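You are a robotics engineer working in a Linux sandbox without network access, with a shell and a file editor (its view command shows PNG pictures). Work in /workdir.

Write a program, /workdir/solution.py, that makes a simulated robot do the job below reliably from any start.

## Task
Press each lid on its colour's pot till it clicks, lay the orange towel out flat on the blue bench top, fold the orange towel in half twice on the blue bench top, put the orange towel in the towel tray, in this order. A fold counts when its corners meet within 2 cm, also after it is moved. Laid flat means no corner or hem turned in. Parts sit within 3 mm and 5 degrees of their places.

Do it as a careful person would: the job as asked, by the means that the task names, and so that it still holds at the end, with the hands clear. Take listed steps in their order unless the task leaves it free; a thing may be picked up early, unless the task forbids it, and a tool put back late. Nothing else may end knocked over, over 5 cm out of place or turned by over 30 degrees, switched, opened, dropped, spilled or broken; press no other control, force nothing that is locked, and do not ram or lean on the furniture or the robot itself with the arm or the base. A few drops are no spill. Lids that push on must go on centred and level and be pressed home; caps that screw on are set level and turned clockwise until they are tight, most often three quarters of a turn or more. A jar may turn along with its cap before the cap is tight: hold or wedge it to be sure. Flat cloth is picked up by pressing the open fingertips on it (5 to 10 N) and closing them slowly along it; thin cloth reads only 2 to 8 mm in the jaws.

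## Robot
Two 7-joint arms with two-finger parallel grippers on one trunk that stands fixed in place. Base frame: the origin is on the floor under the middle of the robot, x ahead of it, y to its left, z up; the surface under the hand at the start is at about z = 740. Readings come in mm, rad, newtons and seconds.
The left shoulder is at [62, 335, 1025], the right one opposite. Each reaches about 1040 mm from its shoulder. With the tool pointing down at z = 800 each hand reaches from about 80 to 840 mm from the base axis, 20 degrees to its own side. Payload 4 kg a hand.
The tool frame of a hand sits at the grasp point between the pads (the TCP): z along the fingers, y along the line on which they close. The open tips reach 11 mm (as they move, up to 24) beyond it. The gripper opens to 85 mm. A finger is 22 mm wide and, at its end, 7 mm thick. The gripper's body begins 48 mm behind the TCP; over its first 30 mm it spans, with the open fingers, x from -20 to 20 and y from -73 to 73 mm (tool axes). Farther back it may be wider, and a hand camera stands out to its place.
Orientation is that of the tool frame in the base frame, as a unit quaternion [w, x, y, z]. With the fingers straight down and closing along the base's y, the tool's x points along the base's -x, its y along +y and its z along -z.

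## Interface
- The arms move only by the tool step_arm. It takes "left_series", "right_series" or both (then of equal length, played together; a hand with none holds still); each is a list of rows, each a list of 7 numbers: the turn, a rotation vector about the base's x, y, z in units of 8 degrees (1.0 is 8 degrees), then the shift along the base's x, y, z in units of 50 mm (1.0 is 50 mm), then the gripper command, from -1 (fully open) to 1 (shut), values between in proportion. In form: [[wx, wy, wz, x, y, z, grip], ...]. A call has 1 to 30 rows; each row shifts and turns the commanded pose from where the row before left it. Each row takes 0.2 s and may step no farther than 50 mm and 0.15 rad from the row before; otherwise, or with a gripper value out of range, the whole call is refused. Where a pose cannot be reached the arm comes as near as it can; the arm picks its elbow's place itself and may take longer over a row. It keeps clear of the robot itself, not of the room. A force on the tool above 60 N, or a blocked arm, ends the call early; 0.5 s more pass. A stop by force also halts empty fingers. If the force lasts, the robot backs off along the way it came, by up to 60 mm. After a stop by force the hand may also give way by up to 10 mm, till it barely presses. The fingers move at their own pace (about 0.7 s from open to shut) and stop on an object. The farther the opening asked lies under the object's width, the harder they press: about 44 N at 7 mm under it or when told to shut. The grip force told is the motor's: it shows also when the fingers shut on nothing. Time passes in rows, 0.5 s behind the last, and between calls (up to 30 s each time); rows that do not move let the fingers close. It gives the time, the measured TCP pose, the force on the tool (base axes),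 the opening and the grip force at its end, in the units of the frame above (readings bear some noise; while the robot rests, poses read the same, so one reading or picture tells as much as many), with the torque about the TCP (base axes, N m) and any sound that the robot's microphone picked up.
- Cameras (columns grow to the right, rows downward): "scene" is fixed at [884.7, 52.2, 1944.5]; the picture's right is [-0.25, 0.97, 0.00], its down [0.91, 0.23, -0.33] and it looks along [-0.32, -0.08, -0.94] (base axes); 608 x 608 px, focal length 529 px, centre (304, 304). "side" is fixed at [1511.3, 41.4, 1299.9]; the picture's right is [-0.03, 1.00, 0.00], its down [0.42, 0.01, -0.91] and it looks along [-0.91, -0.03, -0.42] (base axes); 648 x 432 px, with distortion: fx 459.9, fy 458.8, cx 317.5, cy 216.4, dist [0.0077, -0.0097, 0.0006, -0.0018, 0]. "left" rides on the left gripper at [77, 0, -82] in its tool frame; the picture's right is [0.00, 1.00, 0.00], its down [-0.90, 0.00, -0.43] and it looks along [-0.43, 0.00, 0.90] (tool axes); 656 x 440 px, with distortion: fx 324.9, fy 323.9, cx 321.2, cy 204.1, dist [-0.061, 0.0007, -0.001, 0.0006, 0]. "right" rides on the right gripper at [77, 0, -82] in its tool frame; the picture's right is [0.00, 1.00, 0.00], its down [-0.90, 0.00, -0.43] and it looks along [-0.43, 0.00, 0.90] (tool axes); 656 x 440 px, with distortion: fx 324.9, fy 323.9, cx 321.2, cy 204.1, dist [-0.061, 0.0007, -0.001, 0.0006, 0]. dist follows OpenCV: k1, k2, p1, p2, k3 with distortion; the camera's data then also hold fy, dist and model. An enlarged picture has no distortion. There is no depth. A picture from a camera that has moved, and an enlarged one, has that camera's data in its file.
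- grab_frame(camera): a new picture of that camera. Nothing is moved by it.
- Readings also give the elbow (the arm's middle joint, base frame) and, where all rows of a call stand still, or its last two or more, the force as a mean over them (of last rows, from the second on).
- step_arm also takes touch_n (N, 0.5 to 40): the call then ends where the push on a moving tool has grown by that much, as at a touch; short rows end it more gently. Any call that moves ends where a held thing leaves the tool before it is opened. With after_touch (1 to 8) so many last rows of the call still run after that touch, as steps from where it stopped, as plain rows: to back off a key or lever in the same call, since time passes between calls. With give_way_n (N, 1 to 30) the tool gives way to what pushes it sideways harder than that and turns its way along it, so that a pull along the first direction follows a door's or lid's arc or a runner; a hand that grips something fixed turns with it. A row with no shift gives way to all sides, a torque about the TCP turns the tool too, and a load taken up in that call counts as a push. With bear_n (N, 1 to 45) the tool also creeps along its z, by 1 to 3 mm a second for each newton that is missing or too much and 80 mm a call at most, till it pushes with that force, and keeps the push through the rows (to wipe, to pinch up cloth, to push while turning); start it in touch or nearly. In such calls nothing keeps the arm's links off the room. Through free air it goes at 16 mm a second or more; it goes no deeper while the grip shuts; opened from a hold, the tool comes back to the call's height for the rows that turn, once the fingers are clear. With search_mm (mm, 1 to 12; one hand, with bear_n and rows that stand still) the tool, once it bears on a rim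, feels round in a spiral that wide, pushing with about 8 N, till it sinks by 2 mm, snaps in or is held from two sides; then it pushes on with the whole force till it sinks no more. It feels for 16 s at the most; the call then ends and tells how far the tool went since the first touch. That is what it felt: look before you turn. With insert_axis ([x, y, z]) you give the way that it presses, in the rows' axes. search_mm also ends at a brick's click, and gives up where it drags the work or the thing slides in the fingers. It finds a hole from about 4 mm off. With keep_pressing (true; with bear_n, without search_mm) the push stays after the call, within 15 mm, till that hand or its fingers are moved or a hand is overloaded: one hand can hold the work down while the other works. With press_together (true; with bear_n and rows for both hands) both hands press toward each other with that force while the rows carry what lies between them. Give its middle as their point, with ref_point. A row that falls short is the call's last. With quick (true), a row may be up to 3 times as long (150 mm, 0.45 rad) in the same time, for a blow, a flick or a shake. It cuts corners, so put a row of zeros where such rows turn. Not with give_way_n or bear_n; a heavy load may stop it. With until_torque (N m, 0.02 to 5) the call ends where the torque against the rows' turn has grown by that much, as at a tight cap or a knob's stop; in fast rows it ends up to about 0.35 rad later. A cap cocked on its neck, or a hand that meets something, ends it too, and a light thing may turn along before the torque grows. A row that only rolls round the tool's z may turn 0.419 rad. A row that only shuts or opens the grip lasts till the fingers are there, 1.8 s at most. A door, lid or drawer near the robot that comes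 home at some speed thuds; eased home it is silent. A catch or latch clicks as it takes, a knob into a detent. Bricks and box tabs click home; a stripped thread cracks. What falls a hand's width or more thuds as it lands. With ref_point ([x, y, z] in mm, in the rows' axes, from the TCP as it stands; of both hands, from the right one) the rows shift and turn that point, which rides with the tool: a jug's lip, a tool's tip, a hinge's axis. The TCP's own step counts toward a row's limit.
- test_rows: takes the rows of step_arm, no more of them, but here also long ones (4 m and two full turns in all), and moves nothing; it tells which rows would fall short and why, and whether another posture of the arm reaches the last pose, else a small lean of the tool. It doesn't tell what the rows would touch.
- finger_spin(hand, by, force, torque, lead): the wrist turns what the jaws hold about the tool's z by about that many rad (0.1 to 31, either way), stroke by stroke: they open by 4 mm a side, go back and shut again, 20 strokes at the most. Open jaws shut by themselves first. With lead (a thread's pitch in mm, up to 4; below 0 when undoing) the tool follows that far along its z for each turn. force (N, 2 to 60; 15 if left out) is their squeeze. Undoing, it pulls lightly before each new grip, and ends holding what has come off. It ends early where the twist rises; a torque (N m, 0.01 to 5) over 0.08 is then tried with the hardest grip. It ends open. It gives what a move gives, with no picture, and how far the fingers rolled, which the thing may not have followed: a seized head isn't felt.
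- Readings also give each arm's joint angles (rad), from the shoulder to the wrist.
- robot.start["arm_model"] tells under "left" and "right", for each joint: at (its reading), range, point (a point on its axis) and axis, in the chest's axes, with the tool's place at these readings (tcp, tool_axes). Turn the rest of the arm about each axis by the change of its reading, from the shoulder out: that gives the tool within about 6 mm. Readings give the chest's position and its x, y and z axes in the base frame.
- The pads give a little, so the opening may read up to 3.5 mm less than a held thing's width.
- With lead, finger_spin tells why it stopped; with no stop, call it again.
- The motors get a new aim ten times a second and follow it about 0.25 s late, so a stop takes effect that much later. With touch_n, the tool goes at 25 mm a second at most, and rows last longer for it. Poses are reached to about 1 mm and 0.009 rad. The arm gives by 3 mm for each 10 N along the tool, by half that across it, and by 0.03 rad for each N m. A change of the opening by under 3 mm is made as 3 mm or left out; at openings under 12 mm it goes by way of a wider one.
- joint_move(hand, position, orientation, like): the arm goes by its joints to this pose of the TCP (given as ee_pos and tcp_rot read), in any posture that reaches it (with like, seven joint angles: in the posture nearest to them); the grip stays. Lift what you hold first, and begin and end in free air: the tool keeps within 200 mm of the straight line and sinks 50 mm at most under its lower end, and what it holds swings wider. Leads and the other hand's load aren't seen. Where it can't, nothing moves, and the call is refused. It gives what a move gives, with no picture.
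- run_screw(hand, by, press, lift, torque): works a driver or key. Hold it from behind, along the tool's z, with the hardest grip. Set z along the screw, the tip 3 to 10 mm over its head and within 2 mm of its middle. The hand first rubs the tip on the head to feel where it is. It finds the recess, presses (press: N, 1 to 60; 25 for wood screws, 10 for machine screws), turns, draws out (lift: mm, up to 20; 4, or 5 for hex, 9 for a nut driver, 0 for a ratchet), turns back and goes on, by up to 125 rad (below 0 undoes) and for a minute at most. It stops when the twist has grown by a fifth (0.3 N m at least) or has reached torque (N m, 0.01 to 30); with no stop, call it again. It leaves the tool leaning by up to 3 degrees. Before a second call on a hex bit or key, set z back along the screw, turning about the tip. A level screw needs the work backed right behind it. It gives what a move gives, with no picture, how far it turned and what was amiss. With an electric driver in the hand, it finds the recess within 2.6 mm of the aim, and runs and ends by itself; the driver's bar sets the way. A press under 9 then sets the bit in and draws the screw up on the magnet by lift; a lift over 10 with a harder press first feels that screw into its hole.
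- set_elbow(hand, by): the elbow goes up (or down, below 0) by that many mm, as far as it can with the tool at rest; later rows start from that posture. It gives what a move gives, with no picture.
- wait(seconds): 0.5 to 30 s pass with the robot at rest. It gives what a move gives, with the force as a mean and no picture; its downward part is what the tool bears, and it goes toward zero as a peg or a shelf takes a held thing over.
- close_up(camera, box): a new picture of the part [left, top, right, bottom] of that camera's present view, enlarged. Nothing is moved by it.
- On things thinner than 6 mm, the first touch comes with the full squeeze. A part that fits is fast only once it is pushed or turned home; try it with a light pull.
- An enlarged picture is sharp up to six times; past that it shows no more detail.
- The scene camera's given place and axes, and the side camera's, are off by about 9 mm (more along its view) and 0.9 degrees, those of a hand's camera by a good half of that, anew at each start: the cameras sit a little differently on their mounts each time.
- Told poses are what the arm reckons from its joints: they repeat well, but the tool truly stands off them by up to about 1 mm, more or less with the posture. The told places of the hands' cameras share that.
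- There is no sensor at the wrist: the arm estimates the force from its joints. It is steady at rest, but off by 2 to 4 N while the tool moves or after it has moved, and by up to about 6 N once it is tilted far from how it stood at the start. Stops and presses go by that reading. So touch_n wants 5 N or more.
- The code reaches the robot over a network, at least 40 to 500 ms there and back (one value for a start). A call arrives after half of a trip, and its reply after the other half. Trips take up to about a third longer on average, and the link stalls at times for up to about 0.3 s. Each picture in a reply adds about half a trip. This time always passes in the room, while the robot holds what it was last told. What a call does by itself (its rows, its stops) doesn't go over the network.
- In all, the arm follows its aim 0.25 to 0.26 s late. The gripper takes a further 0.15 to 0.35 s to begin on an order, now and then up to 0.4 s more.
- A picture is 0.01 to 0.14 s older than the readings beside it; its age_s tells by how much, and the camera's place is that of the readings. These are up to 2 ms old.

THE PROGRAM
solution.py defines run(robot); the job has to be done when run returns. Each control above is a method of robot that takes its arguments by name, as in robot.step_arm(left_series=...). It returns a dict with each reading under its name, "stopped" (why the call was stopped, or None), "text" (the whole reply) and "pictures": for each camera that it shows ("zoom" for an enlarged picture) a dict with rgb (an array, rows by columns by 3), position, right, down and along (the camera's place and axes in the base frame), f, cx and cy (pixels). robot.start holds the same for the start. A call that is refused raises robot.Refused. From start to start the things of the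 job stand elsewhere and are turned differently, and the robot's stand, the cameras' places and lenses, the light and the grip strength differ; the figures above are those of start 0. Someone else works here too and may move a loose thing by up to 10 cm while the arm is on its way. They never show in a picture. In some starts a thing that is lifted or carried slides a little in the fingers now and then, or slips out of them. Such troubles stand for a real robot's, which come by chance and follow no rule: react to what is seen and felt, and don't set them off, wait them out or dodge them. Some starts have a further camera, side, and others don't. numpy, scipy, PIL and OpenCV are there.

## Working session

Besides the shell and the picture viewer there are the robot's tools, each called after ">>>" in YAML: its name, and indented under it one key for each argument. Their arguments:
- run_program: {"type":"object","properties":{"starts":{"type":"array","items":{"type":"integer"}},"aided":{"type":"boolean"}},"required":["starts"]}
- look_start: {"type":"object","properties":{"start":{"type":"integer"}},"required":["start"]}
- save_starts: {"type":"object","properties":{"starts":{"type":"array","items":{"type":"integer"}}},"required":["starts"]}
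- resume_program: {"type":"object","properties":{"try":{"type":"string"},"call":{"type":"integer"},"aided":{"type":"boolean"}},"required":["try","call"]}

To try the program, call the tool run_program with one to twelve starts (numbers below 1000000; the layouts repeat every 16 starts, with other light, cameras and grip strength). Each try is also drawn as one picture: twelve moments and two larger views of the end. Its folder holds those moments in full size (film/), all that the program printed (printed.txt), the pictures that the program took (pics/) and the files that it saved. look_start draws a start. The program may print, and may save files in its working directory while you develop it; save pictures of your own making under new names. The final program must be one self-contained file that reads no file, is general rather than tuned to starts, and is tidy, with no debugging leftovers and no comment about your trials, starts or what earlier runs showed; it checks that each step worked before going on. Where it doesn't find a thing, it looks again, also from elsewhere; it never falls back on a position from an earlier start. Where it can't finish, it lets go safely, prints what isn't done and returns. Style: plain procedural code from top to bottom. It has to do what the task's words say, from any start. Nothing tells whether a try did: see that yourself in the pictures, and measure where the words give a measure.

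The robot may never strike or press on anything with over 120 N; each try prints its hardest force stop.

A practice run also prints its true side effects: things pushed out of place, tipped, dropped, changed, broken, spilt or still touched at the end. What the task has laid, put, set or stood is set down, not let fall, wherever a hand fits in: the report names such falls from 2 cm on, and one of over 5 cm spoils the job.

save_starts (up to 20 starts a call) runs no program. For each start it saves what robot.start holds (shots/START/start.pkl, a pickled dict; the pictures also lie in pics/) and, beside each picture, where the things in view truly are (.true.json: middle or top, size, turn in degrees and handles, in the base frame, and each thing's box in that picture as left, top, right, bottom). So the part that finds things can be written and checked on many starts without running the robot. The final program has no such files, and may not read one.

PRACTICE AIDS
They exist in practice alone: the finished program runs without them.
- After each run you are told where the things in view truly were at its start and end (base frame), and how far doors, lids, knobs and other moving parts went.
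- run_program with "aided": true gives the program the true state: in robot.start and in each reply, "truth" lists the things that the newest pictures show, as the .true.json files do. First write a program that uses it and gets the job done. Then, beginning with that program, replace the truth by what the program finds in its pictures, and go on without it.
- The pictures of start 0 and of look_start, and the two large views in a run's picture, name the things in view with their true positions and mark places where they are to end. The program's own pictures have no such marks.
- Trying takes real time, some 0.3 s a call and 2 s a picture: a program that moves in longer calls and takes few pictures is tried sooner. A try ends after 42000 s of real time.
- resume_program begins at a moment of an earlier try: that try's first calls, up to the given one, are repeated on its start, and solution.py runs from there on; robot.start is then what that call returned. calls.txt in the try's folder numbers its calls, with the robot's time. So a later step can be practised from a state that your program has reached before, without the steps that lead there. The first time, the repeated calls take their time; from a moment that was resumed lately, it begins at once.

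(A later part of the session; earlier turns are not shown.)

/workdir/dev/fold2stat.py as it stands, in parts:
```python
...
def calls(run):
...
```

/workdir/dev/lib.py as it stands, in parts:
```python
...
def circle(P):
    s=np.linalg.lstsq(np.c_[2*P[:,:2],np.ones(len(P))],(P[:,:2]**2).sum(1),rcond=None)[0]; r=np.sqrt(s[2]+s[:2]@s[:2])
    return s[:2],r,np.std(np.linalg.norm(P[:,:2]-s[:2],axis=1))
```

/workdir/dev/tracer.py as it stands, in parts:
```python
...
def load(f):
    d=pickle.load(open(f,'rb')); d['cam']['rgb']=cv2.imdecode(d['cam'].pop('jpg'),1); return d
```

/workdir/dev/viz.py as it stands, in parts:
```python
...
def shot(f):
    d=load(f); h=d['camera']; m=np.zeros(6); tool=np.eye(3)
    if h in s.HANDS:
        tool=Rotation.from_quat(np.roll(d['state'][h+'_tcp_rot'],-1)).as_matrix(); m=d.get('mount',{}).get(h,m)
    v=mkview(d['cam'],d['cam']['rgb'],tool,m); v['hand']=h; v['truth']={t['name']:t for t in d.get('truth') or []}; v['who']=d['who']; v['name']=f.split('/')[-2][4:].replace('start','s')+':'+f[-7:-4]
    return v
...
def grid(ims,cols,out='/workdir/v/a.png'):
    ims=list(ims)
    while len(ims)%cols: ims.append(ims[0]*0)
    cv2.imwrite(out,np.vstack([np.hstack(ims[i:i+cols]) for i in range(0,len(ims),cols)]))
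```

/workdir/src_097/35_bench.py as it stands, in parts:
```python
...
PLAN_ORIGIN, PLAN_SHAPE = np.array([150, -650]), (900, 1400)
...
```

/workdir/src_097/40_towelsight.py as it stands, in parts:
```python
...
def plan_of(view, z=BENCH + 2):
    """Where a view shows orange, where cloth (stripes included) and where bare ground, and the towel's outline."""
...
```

View /workdir/v/a.png

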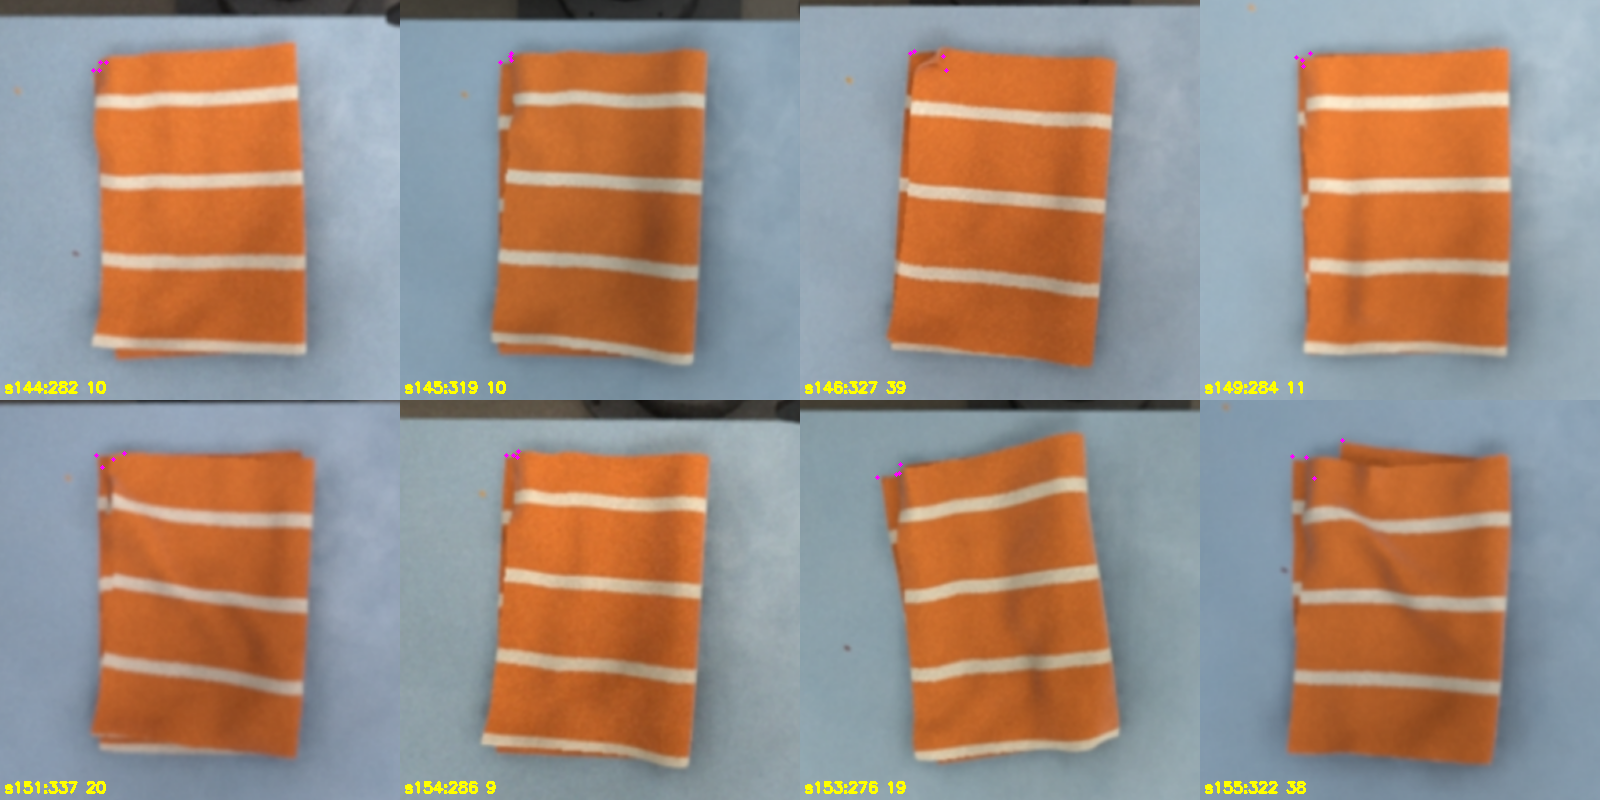

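```bash
cd /workdir && cat dev/depthstat.py; python3 dev/depthstat.py '09*' '10*' 2>&1 | tail -70
```

```text
import sys,glob,re,numpy as np
sys.path.insert(0,'/workdir/dev')
from fold2stat import calls,f
for g in sys.argv[1:]:
 for run in sorted(glob.glob('/workdir/runs/'+g)):
    C=calls(run)
    for i,c in enumerate(C):
        if any(n.startswith('edge is') for n in c['notes']):
            o=c['tw']; R=np.argsort(o[:,1])[:2]; R=R[np.argsort(o[R,0])]
            e=np.array([float(x) for x in re.findall(r'-?\d+\.?\d*',[n for n in c['notes'] if n.startswith('edge is')][0])])
            down=C[i+2]; shut=C[i+3]; lay=None
            for d in C[i+3:i+16]:
                m=[n for n in d['notes'] if n.startswith('layers right')]
                if m: lay=m[0]; break
            p,w=d['P']['r']; ps,ws=shut['P']['r']; pd,wd=down['P']['r']
            print(run[-12:],c['n'],'edge err T,B',np.round(e[1]-o[R,1]),'x in',np.round(e[0]-o[R,0]),'z',o[R,2],'pin depth down',np.round(pd[1]+wd/2-o[R,1]),'shut',np.round(ps[1]+ws/2-o[R,1]),'ws',ws,lay,'T',f(d['tw'][R[0]]-p),'B',f(d['tw'][R[1]]-p))
090_start113 11 edge err T,B [ 1. -2.] x in [13. 10.] z [2. 1.] pin depth down [34. 31.] shut [34. 31.] ws 3.9 layers right 2.7 0.0 T (-11   1 -19) B ( -7   1 -21)
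097_start133 250 edge err T,B [-0. -1.] x in [15. 10.] z [3. 1.] pin depth down [40. 39.] shut [41. 40.] ws 6.1 layers right 4.6 0.0 T (-14   0 -20) B ( -8   2 -25)
097_start134 410 edge err T,B [ 1. -2.] x in [15. 11.] z [4. 1.] pin depth down [42. 39.] shut [42. 39.] ws 4.0 layers right 3.2 0.28 T (-12   0 -16) B ( -8   1 -26)
097_start135 273 edge err T,B [1. 3.] x in [16. 12.] z [6. 1.] pin depth down [43. 45.] shut [41. 43.] ws 4.7 layers right 4.0 0.0 T (-13   1 -17) B ( -5   2 -22)
097_start136 258 edge err T,B [-1.  0.] x in [14.  8.] z [4. 1.] pin depth down [40. 41.] shut [40. 41.] ws 6.5 layers right 4.9 0.0 T (-13   1 -20) B ( -6   1 -26)
097_start136 465 edge err T,B [-4. -1.] x in [16.  7.] z [2. 1.] pin depth down [36. 39.] shut [36. 39.] ws 3.2 layers right 3.2 0.0 T ( -4  -2   7) B ( -4   1 -24)
097_start137 255 edge err T,B [-2. -1.] x in [13.  9.] z [2. 1.] pin depth down [38. 39.] shut [34. 35.] ws 10.4 layers right 3.2 0.0 T (-10   1 -20) B ( -7   2 -21)
097_start138 313 edge err T,B [-1.  1.] x in [12.  9.] z [2. 1.] pin depth down [39. 41.] shut [40. 42.] ws 8.1 layers right 6.0 0.41 T (-10  -0 -20) B ( -6  -0 -26)
097_start138 331 edge err T,B [-0.  2.] x in [12.  8.] z [1. 2.] pin depth down [40. 42.] shut [42. 44.] ws 8.8 layers right 8.3 0.0 T (-10  -0 -23) B ( -9  -1 -20)
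097_start139 411 edge err T,B [ -2. -14.] x in [7. 4.] z [ 4. 22.] pin depth down [38. 26.] shut [40. 28.] ws 7.2 layers right 3.2 0.0 T ( -4   1 -15) B ( -6  -0   5)
097_start140 244 edge err T,B [-3. -1.] x in [12.  7.] z [2. 1.] pin depth down [38. 40.] shut [40. 42.] ws 9.9 layers right 8.4 0.75 T ( -9  -3 -13) B ( -4   0 -27)
097_start140 259 edge err T,B [ 0. -2.] x in [12.  9.] z [4. 1.] pin depth down [40. 38.] shut [41. 39.] ws 4.1 layers right 3.5 0.0 T (-11   1 -14) B ( -8   2 -23)
097_start140 396 edge err T,B [-2. -1.] x in [12.  9.] z [2. 1.] pin depth down [40. 41.] shut [39. 40.] ws 4.9 layers right 4.9 0.0 T (-12   1 -18) B ( -5   2 -23)
097_start141 397 edge err T,B [-0. -8.] x in [11. 11.] z [1. 1.] pin depth down [41. 33.] shut [39. 31.] ws 3.9 layers right 3.7 0.0 T (-11   1 -16) B (-10   2 -25)
097_start142 367 edge err T,B [1. 1.] x in [16. 10.] z [3. 1.] pin depth down [42. 42.] shut [42. 42.] ws 7.7 layers right 4.9 0.0 T (-12   1 -19) B ( -7   3 -25)
097_start143 298 edge err T,B [-2.  2.] x in [12.  6.] z [4. 1.] pin depth down [38. 42.] shut [41. 45.] ws 11.5 layers right 11.5 1.0 T ( -7  -4  -6) B (-11 -27 -55)
097_start143 313 edge err T,B [-0. -0.] x in [14. 10.] z [7. 1.] pin depth down [41. 41.] shut [40. 40.] ws 7.6 layers right 3.6 0.25 T (-16   1 -11) B (-10   2 -22)
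098_start140 11 edge err T,B [-2. -1.] x in [12.  9.] z [2. 1.] pin depth down [39. 40.] shut [39. 40.] ws 6.4 layers right 4.9 0.0 T (-13   1 -20) B ( -6   1 -27)
103_start140 11 edge err T,B [293. 294.] x in [13. 10.] z [2. 1.] pin depth down [310. 311.] shut [262. 263.] ws 7.2 layers right 4.3 0.0 T (-14 -251 -54) B (-11 -252 -55)
104_start140 11 edge err T,B [-2. -1.] x in [12.  9.] z [2. 1.] pin depth down [39. 40.] shut [38. 39.] ws 6.1 layers right 4.9 0.0 T (-12   1 -20) B ( -6   2 -27)
105_start140 11 edge err T,B [-2. -1.] x in [12.  9.] z [2. 1.] pin depth down [39. 40.] shut [38. 39.] ws 5.2 layers right 4.9 0.0 T (-13   1 -19) B ( -6   1 -25)
106_start140 11 edge err T,B [-2. -1.] x in [12.  9.] z [2. 1.] pin depth down [40. 41.] shut [38. 39.] ws 4.9 layers right 4.9 0.0 T (-10   1 -18) B ( -3   2 -23)
107_start140 11 edge err T,B [-2. -1.] x in [12.  9.] z [2. 1.] pin depth down [37. 38.] shut [37. 38.] ws 6.1 layers right 4.9 0.0 T (-10   0 -20) B ( -4   1 -26)
108_start144 251 edge err T,B [-2. -2.] x in [13.  9.] z [4. 1.] pin depth down [37. 37.] shut [39. 39.] ws 8.1 layers right 7.1 0.0 T (-11  -0 -15) B ( -9   0 -22)
108_start145 288 edge err T,B [2. 2.] x in [12. 11.] z [2. 1.] pin depth down [41. 42.] shut [41. 42.] ws 7.8 layers right 5.3 0.0 T (-12   1 -19) B (-10   1 -25)
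108_start146 297 edge err T,B [ -1. -10.] x in [13.  7.] z [ 6. 21.] pin depth down [38. 29.] shut [39. 30.] ws 7.6 layers right 2.9 0.0 T (-12   2 -24) B (-10   0   6)
108_start149 253 edge err T,B [ 1. -1.] x in [14.  8.] z [3. 1.] pin depth down [40. 38.] shut [39. 37.] ws 4.5 layers right 4.0 0.0 T (-13   2 -20) B ( -8   3 -26)
108_start150 338 edge err T,B [-2. -0.] x in [14. 12.] z [5. 4.] pin depth down [36. 38.] shut [38. 40.] ws 8.8 layers right 6.4 0.0 T ( -9  -3  -9) B (-10   0 -24)
108_start151 307 edge err T,B [-3. -0.] x in [11.  8.] z [2. 1.] pin depth down [35. 38.] shut [35. 38.] ws 4.3 layers right 3.6 0.0 T (  2   1  -8) B ( -6   2 -23)
108_start152 330 edge err T,B [-0.  1.] x in [15.  8.] z [8. 1.] pin depth down [38. 39.] shut [41. 42.] ws 7.9 layers right 7.2 0.0 T ( -9  -3  -8) B ( -4   1 -24)
108_start153 245 edge err T,B [-0.  2.] x in [12. 10.] z [2. 1.] pin depth down [38. 40.] shut [39. 41.] ws 6.7 layers right 4.3 0.0 T (-10   1 -20) B ( -8   1 -24)
108_start154 255 edge err T,B [-1.  2.] x in [13. 11.] z [2. 1.] pin depth down [38. 41.] shut [38. 41.] ws 6.5 layers right 4.8 0.0 T (-12   1 -20) B ( -9   1 -25)
108_start155 292 edge err T,B [ 0. -6.] x in [14.  6.] z [1. 1.] pin depth down [39. 32.] shut [39. 32.] ws 5.2 layers right 3.2 0.0 T (-12   1 -22) B ( -0   1 -18)
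```

```bash
cd /workdir && cat > dev/collect.py <<'E'
"""collects overview shots of the twice-folded towel"""
import sys,glob,pickle,re,numpy as np,os
out=[]
for run in sorted(glob.glob('/workdir/runs/*')):
    if int(os.path.basename(run)[:3])<60 or not os.path.exists(run+'/trace.txt'): continue
    for l in open(run+'/trace.txt'):
        if re.match(r'\d+ grab',l) and 'overview' in l or re.match(r'\d+ grab',l) and 'look_down' in l:
            f=f"{run}/shot_{int(l.split()[0]):03d}.pkl"
            if not os.path.exists(f): continue
            d=pickle.load(open(f,'rb'))
            if 'overview' not in d['who'] and 'overview' not in l: continue
            t=[t for t in d['truth'] or [] if t['name']=='orange towel']
            if not t: continue
            t=t[0]; o=np.array(t['own_corners']); m=max(np.linalg.norm(a-b) for a in o for b in o)
            if m<70: out.append((f,m,t['lies_open'],o[:,2].min()))
pickle.dump(out,open('/workdir/dev/folded.pkl','wb'))
print(len(out))
for f,m,a,z in out: print(f[14:],round(m),a,z)
E
python3 dev/collect.py | column -c 200
```

```text
bash: column: command not found
Exception ignored on flushing sys.stdout:
BrokenPipeError: [Errno 32] Broken pipe
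```

```bash
cd /workdir && python3 dev/collect.py | paste - - - 
```

```text
46	062_start105/shot_039.pkl 34 0.24 741.0	063_start105/shot_038.pkl 20 0.26 741.0
064_start105/shot_029.pkl 19 0.26 741.0	064_start105/shot_042.pkl 19 0.26 741.0	064_start105/shot_052.pkl 19 0.26 741.0
064_start105/shot_070.pkl 22 0.26 741.0	064_start105/shot_089.pkl 22 0.26 741.0	066_start105/shot_027.pkl 19 0.26 741.0
066_start105/shot_056.pkl 44 0.27 745.0	067_start105/shot_044.pkl 59 0.28 741.0	067_start105/shot_066.pkl 69 0.29 741.0
067_start105/shot_084.pkl 66 0.28 741.0	068_start105/shot_038.pkl 11 0.26 741.0	069_start105/shot_037.pkl 13 0.27 741.0
069_start105/shot_069.pkl 32 0.22 745.0	070_start105/shot_037.pkl 12 0.26 741.0	071_start105/shot_031.pkl 15 0.26 741.0
071_start105/shot_067.pkl 48 0.27 745.0	072_start105/shot_031.pkl 12 0.26 741.0	072_start105/shot_070.pkl 33 0.26 745.0
073_start105/shot_005.pkl 12 0.26 741.0	073_start105/shot_048.pkl 25 0.26 745.0	074_start105/shot_005.pkl 12 0.26 741.0
074_start105/shot_040.pkl 22 0.26 745.0	075_start105/shot_005.pkl 12 0.26 741.0	075_start105/shot_040.pkl 53 0.28 745.0
076_start105/shot_005.pkl 12 0.26 741.0	077_start105/shot_005.pkl 12 0.26 741.0	077_start105/shot_032.pkl 35 0.27 745.0
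078_start105/shot_005.pkl 12 0.26 741.0	078_start105/shot_031.pkl 16 0.25 745.0	079_start105/shot_005.pkl 12 0.26 741.0
079_start105/shot_031.pkl 17 0.25 745.0	080_start122/shot_336.pkl 51 0.28 741.0	080_start122/shot_354.pkl 50 0.27 747.0
080_start124/shot_274.pkl 8 0.26 741.0	080_start124/shot_294.pkl 16 0.25 745.0	080_start125/shot_320.pkl 22 0.27 741.0
080_start125/shot_339.pkl 31 0.26 745.0	080_start125/shot_345.pkl 31 0.26 745.0	080_start125/shot_349.pkl 31 0.26 745.0
080_start125/shot_352.pkl 31 0.26 745.0	087_start113/shot_052.pkl 37 0.26 741.0	088_start113/shot_039.pkl 31 0.26 741.0
089_start113/shot_039.pkl 12 0.26 741.0	090_start113/shot_040.pkl 31 0.27 741.0	
```

```bash
cd /workdir && cat > dev/collect.py <<'E'
"""collects top views of the twice-folded towel"""
import sys; sys.path.insert(0,'/workdir/dev')
from viz import *
import re
out=pickle.load(open('/workdir/dev/folded.pkl','rb')) if len(sys.argv)>1 else []
for run in sorted(glob.glob('/workdir/runs/'+(sys.argv[1] if len(sys.argv)>1 else '*'))):
    if int(os.path.basename(run)[:3])<60 or not os.path.exists(run+'/trace.txt'): continue
    last=None
    for l in open(run+'/trace.txt'):
        if re.match(r'\d+ grab',l) and ('overview' in l or 'look_down' in l):
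            f=f"{run}/shot_{int(l.split()[0]):03d}.pkl"
            if not os.path.exists(f): continue
            d=pickle.load(open(f,'rb'))
            t=[t for t in d['truth'] or [] if t['name']=='orange towel']
            if not t: continue
            t=t[0]; o=np.array(t['own_corners']); m=max(np.linalg.norm(a-b) for a in o for b in o)
            c=d['cam']; ax=np.array(c['along']); hit=np.array(c['position'])+ax*(742-c['position'][2])/ax[2]
            if m<75 and np.linalg.norm(hit[:2]-t['centre'][:2])<130 and c['position'][2]<1220:
                if not any(np.abs(o-p[2]).max()<1.5 for p in out): out.append((f,m,o))
pickle.dump(out,open('/workdir/dev/folded.pkl','wb'))
print(len(out))
for f,m,o in out: print(f[14:],round(m),o[:,2].min())
E
python3 dev/collect.py | paste - - - -
```

```text
77	062_start105/shot_039.pkl 34 741.0	063_start105/shot_038.pkl 20 741.0	064_start105/shot_029.pkl 19 741.0
064_start105/shot_070.pkl 22 741.0	064_start105/shot_089.pkl 22 741.0	066_start105/shot_027.pkl 19 741.0	066_start105/shot_056.pkl 44 745.0
067_start105/shot_044.pkl 59 741.0	067_start105/shot_066.pkl 69 741.0	067_start105/shot_084.pkl 66 741.0	067_start105/shot_102.pkl 72 741.0
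067_start105/shot_121.pkl 70 741.0	068_start105/shot_038.pkl 11 741.0	069_start105/shot_037.pkl 13 741.0	069_start105/shot_069.pkl 32 745.0
070_start105/shot_037.pkl 12 741.0	071_start105/shot_031.pkl 15 741.0	071_start105/shot_067.pkl 48 745.0	072_start105/shot_031.pkl 12 741.0
072_start105/shot_070.pkl 33 745.0	073_start105/shot_048.pkl 25 745.0	074_start105/shot_040.pkl 22 745.0	075_start105/shot_040.pkl 53 745.0
077_start105/shot_032.pkl 35 745.0	078_start105/shot_031.pkl 16 745.0	079_start105/shot_031.pkl 17 745.0	080_start122/shot_336.pkl 51 741.0
080_start122/shot_354.pkl 50 747.0	080_start124/shot_274.pkl 8 741.0	080_start124/shot_294.pkl 16 745.0	080_start125/shot_320.pkl 22 741.0
080_start125/shot_339.pkl 31 745.0	087_start113/shot_052.pkl 37 741.0	088_start113/shot_039.pkl 31 741.0	089_start113/shot_039.pkl 12 741.0
090_start113/shot_040.pkl 31 741.0	097_start133/shot_280.pkl 10 741.0	097_start134/shot_440.pkl 42 741.0	097_start134/shot_460.pkl 35 745.0
097_start135/shot_303.pkl 20 743.0	097_start136/shot_287.pkl 12 741.0	097_start136/shot_494.pkl 32 741.0	097_start136/shot_528.pkl 21 747.0
097_start137/shot_285.pkl 16 741.0	097_start137/shot_305.pkl 13 745.0	097_start139/shot_441.pkl 26 741.0	097_start139/shot_464.pkl 32 745.0
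097_start140/shot_288.pkl 34 741.0	097_start140/shot_425.pkl 35 741.0	097_start141/shot_426.pkl 47 744.0	097_start142/shot_397.pkl 41 741.0
097_start143/shot_342.pkl 41 741.0	097_start143/shot_363.pkl 36 745.0	098_start140/shot_067.pkl 19 741.0	099_start140/shot_037.pkl 21 741.0
103_start140/shot_044.pkl 21 741.0	104_start140/shot_036.pkl 24 741.0	104_start140/shot_057.pkl 21 741.0	105_start140/shot_036.pkl 20 741.0
105_start140/shot_058.pkl 17 741.0	106_start140/shot_036.pkl 25 741.0	107_start140/shot_036.pkl 23 741.0	107_start140/shot_068.pkl 16 745.0
108_start144/shot_282.pkl 11 741.0	108_start144/shot_305.pkl 19 745.0	108_start145/shot_319.pkl 10 741.0	108_start145/shot_339.pkl 19 745.0
108_start146/shot_327.pkl 40 741.0	108_start146/shot_348.pkl 37 745.0	108_start149/shot_284.pkl 11 741.0	108_start149/shot_305.pkl 13 745.0
108_start151/shot_337.pkl 20 742.0	108_start151/shot_357.pkl 20 748.0	108_start153/shot_276.pkl 19 741.0	108_start154/shot_286.pkl 9 741.0
108_start154/shot_306.pkl 17 745.0	108_start155/shot_322.pkl 38 741.0		
```

```bash
cd /workdir && cat > dev/stack2.py <<'E'
import sys; sys.path.insert(0,'/workdir/dev')
from viz import *
D=[d for d in pickle.load(open('/workdir/dev/folded.pkl','rb')) if int(d[0][14:17])>=int(sys.argv[1]) and float(sys.argv[2])<=d[1]<float(sys.argv[3])]
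ims=[]
for f,m,o in sorted(D,key=lambda d:d[1]):
    v=shot(f); t=v['truth']['orange towel']
    plan=s.plan_of(v,o[:,2].min()+2); im=np.ascontiguousarray((plan['rgb'][...,::-1]*255).astype(np.uint8))
    c=np.array(t['centre'][:2]); size=300; k=size/260; P=lambda p:(p[1]-s.PLAN_ORIGIN[1],p[0]-s.PLAN_ORIGIN[0]); cc=P(c)
    im=cv2.warpAffine(im,np.array([[k,0,size/2-k*cc[0]],[0,k,size/2-k*cc[1]]]),(size,size),flags=cv2.INTER_CUBIC)
    Q=lambda p:(int(size/2+k*(p[1]-c[1])),int(size/2+k*(p[0]-c[0])))
    for p in o: cv2.circle(im,Q(p),2,(255,0,255) if p[2]-o[:,2].min()<12 else (0,255,0),-1)
    cv2.putText(im,f[14:17]+v['name'][-8:]+' %d'%m,(4,size-8),0,.45,(0,255,255),1); ims.append(im[:,25:-25])
grid(ims,7)
E
python3 dev/stack2.py 78 0 75
```

```text
(no output)
```

View /workdir/v/a.png

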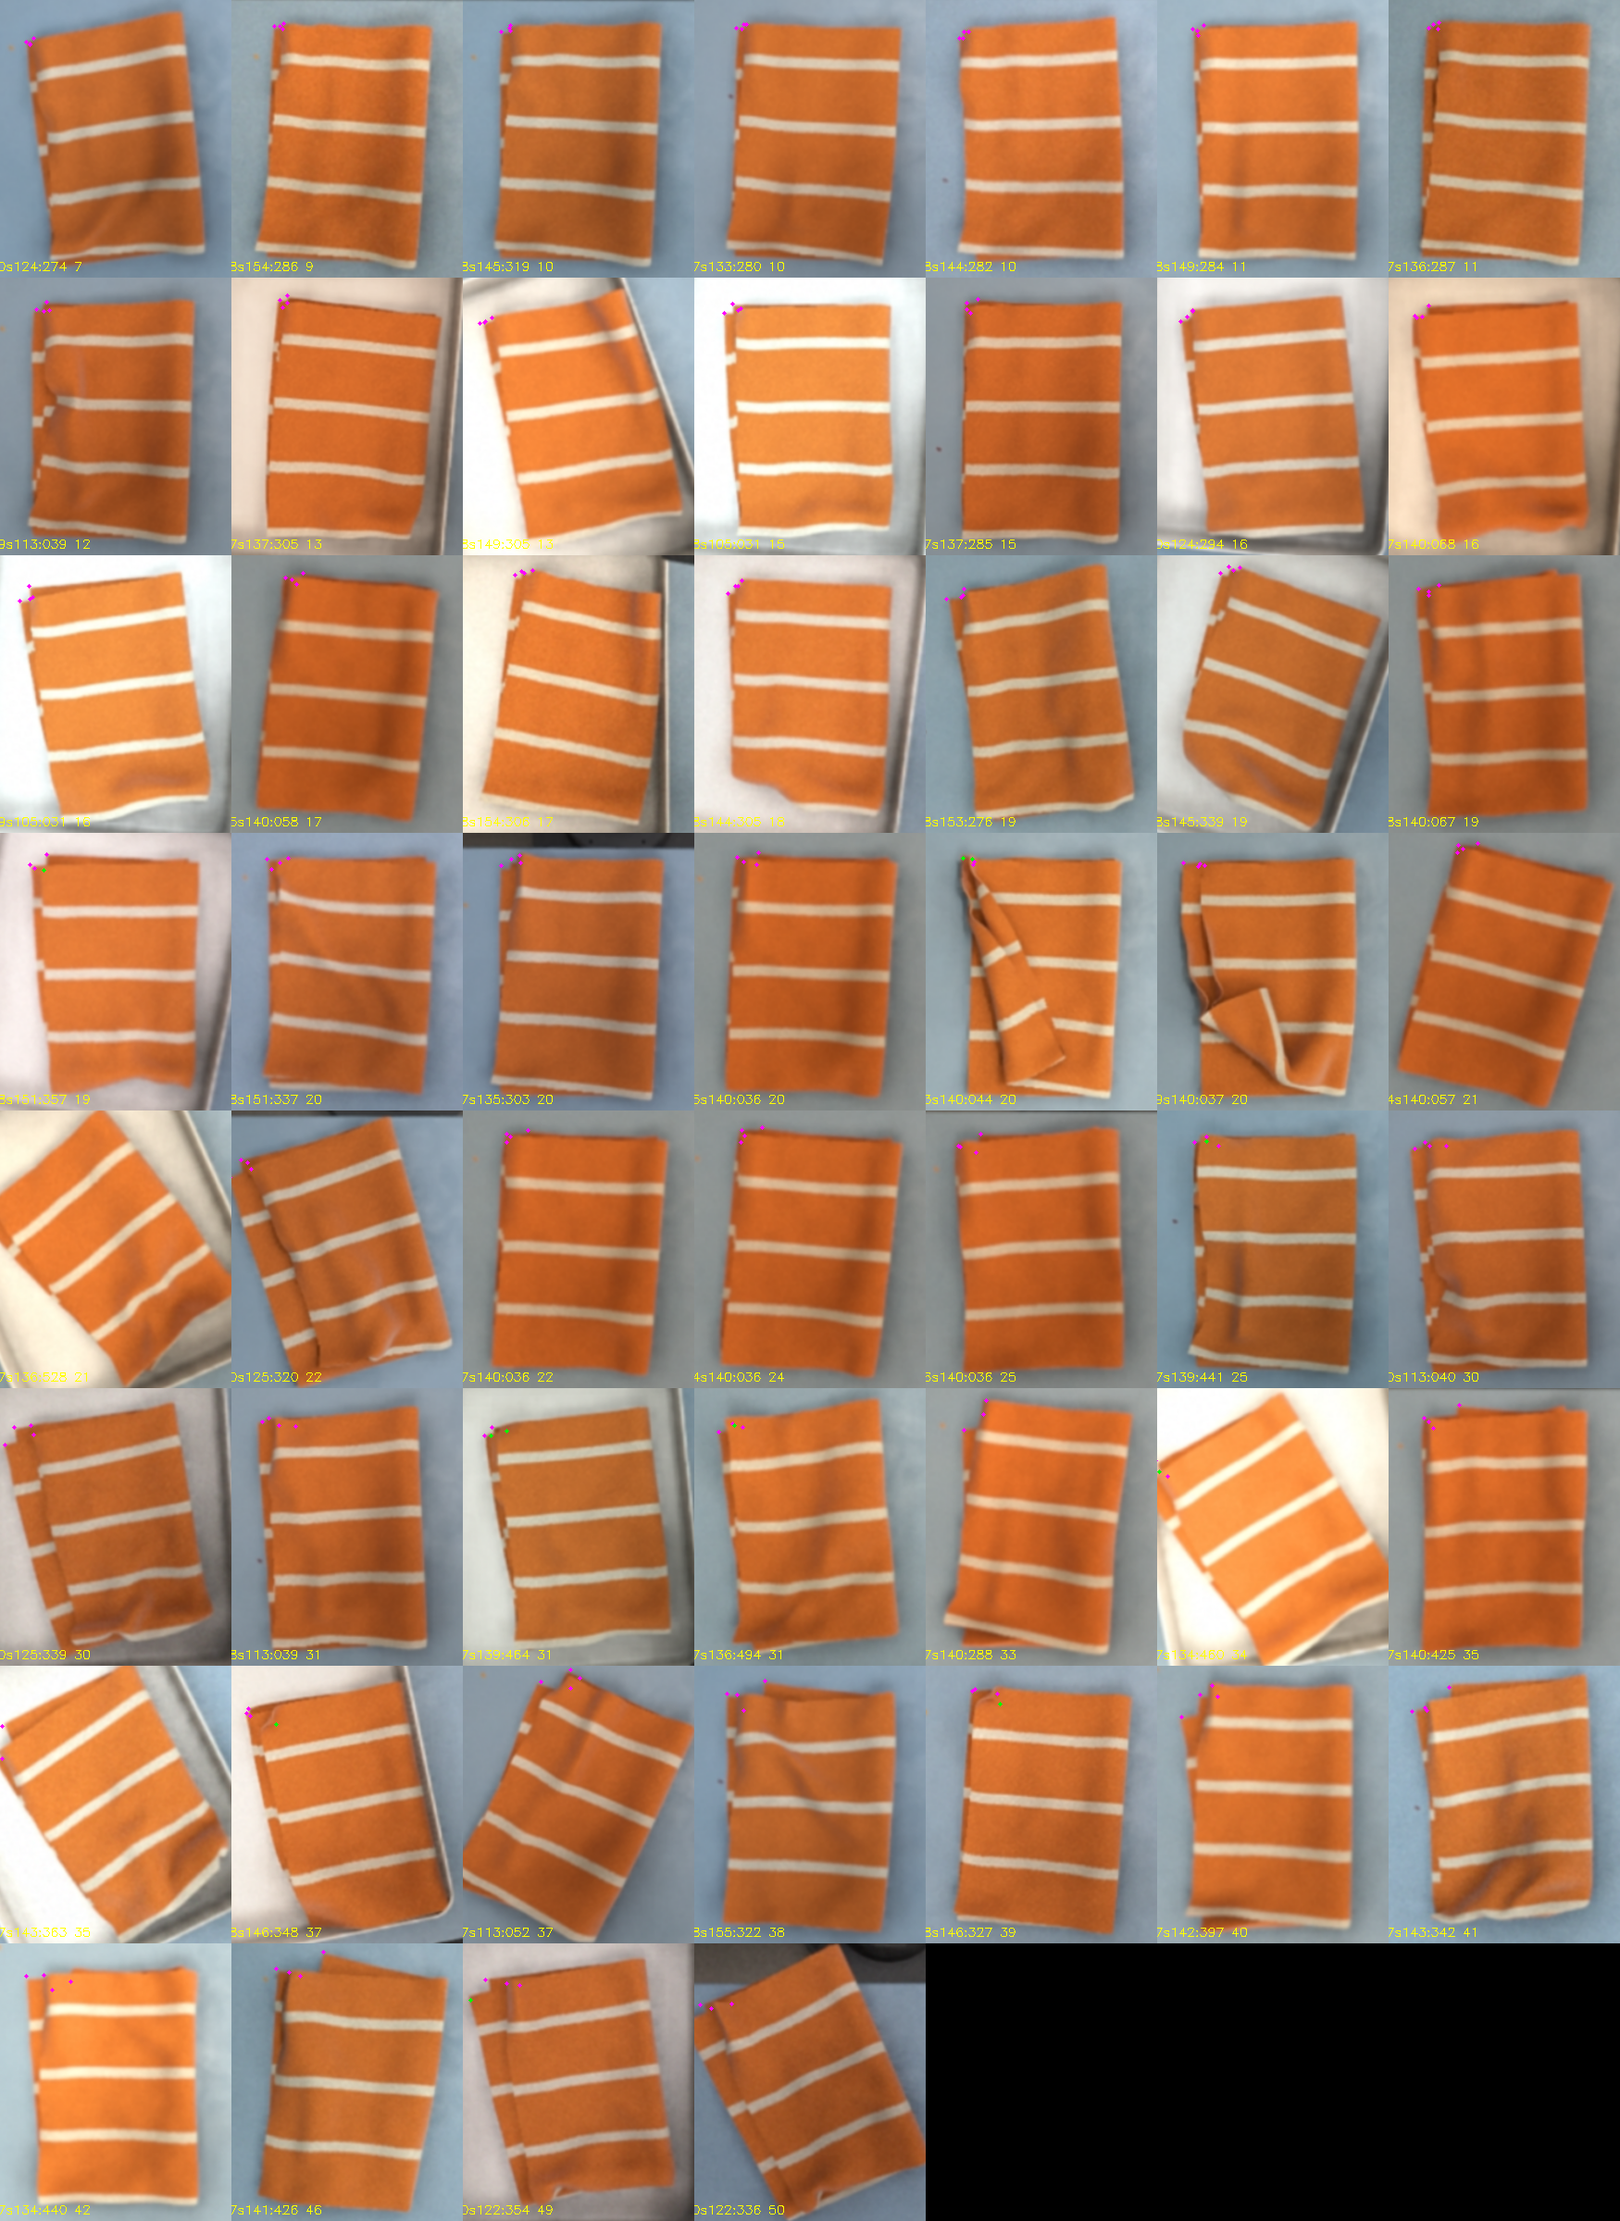

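```bash
cd /workdir && cat > dev/curlstat.py <<'E'
import sys,glob,re,numpy as np
sys.path.insert(0,'/workdir/dev')
from fold2stat import calls,f
for g in sys.argv[1:]:
 for run in sorted(glob.glob('/workdir/runs/'+g)):
    C=calls(run); line=''
    for i,c in enumerate(C):
        for n in c['notes']:
            o=c['tw']
            if o is None: continue
            near=np.argsort(o[:,0])[:2]; far=np.argsort(o[:,0])[2:]
            z=lambda:'N%2d,%2d F%2d,%2d'%(*o[near[np.argsort(o[near,1])],2],*o[far[np.argsort(o[far,1])],2])
            if n.startswith('shape'): sh=re.findall(r'\[([^\]]*)\]',n)
            if n.startswith('ACTION smooth'): line+=f' pre[{z()}] gaps {sh[-1]}'
            elif n.startswith('ACTION'): line=''
            if n.startswith('strokes'): line+=' '+n[8:].replace("'",'').replace('left','l').replace('right','r')
            if n=='STAGE flat': print(run[-12:],c['n'],line,'FLAT',z(),'gaps',sh[-1],'size',sh[1]); line=''
E
python3 dev/curlstat.py '080*' '097*' '108*'
```

```text
080_start112 287  FLAT N 2, 1 F 7, 2 gaps 1.5 4.  3.7 5.2 size 432.8 290.1
080_start113 241  FLAT N 2, 1 F14, 1 gaps 3.  2.6 4.  1.5 size 432.6 289.1
080_start114 193  FLAT N 7, 3 F 1, 1 gaps 2.9 3.4 3.1 0.7 size 431.6 289.5
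080_start114 419  FLAT N 7, 6 F 1, 1 gaps 2.9 0.7 1.7 0.8 size 432.6 289.8
080_start115 275  FLAT N 1, 2 F 7, 1 gaps 3.7 3.2 4.6 1.2 size 430.8 286.3
080_start120 396  FLAT N 3, 1 F 1, 1 gaps 0.7 1.4 2.9 3.7 size 429.1 289.3
080_start122 273  pre[N 1, 2 F20,24] gaps 11.   1.8  7.4 19.8 -1 [r] 1 [l, r] FLAT N 1, 3 F24,20 gaps 1.8 1.6 6.9 1.9 size 428.6 286.7
080_start124 222  FLAT N 2, 1 F15, 1 gaps 2.8 5.9 3.3 0.5 size 431.8 287.1
080_start125 269  FLAT N 3, 1 F 1, 2 gaps 3.3 2.7 2.9 5.4 size 430.7 289.7
097_start131 274  FLAT N 1, 3 F11, 3 gaps 0.6 3.6 4.  1.8 size 432.4 290.4
097_start131 393  pre[N 1, 3 F14, 1] gaps 9.1 3.6 6.  8.3 -1 [r] 1 [l, r] FLAT N 1, 3 F12, 1 gaps 5.9 3.  6.  3.1 size 431.4 290.1
097_start131 461  FLAT N 1, 1 F 1, 1 gaps 3.4 2.4 3.8 3.8 size 432.9 291.1
097_start133 225  FLAT N 2, 1 F12, 6 gaps 3.3 4.8 3.3 0.2 size 431.5 289.4
097_start134 385  FLAT N 1,11 F 3, 1 gaps 5.2 7.5 5.2 0.4 size 432.6 289.5
097_start135 248  FLAT N 3, 1 F12, 2 gaps 3.5 2.9 2.1 2.  size 433.  288.7
097_start136 233  FLAT N 2, 1 F 3, 1 gaps 2.9 2.4 2.6 3.5 size 433.3 289.7
097_start136 440  FLAT N 1, 1 F 4, 1 gaps 8.5 4.9 2.5 4.7 size 431.  289.4
097_start137 230  FLAT N 1, 1 F 5, 8 gaps 1.6 1.1 7.1 1.6 size 433.8 289.9
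097_start138 288  FLAT N 1, 1 F 4, 5 gaps 2.4 2.8 3.2 2.6 size 432.2 289.9
097_start138 464  FLAT N 1, 1 F10, 4 gaps 2.1 5.5 3.8 5.5 size 429.8 286.8
097_start139 386  FLAT N21, 3 F 1, 6 gaps 4.  4.1 7.1 4.4 size 432.9 291.2
097_start140 219  FLAT N 1, 1 F11, 1 gaps 4.4 5.1 3.8 1.  size 432.2 289.1
097_start140 370  FLAT N 1, 3 F12, 1 gaps 2.6 5.  3.9 4.4 size 431.6 290.1
097_start141 232  FLAT N 1, 1 F 1, 8 gaps 0.7 2.7 6.5 4.1 size 429.7 288.3
097_start141 372  FLAT N 1, 1 F 1,14 gaps 0.6 6.  4.2 8.6 size 429.4 287.2
097_start142 227  FLAT N 1, 5 F 1, 3 gaps 2.2 1.9 5.  1.4 size 431.8 289.7
097_start142 342  FLAT N 2, 4 F 6, 3 gaps 3.1 2.3 1.8 0.9 size 431.  289.2
097_start143 210  FLAT N 3, 1 F16, 3 gaps 1.5 2.4 3.  2.4 size 430.9 287.8
097_start143 273  FLAT N 3, 1 F16, 3 gaps 1.6 2.9 4.  2.1 size 431.5 289.1
097_start143 471  FLAT N 1, 5 F 1, 1 gaps 5.3 4.4 4.  1.4 size 430.9 286.8
108_start144 224  FLAT N 1, 4 F 5, 1 gaps 3.9 3.1 4.2 0.1 size 431.7 286.6
108_start145 261  FLAT N 1, 1 F 9, 4 gaps 1.3 2.7 2.9 0.9 size 432.9 288.6
108_start146 270  pre[N20, 3 F 1, 1] gaps  3.2  4.9 12.9  2.  -1 [r] 1 [] FLAT N19, 2 F 1, 1 gaps 3.3 4.8 0.9 2.3 size 432.3 290.9
108_start149 226  FLAT N 2, 1 F12, 4 gaps 1.6 3.7 3.1 0.8 size 431.9 289.1
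108_start149 393  FLAT N 7, 1 F 7, 4 gaps 2.5 6.  3.6 0.6 size 428.7 288.9
108_start150 311  FLAT N 1, 4 F 1, 1 gaps 4.5 2.  3.  2.  size 432.6 290.1
108_start151 279  FLAT N 1, 1 F 1,16 gaps 2.3 5.7 5.2 3.2 size 430.  285.8
108_start152 303  FLAT N 2, 1 F12, 2 gaps 2.  3.  3.1 2.3 size 433.  289.2
108_start153 218  FLAT N 1, 1 F 1, 9 gaps 4.3 1.4 6.4 2.3 size 430.4 289.3
108_start154 228  FLAT N 1, 1 F 3, 4 gaps 3.5 2.2 7.1 2.2 size 433.8 290.4
108_start155 265  FLAT N 1, 1 F 9, 1 gaps 1.5 1.8 6.3 3.4 size 430.4 287.5
```

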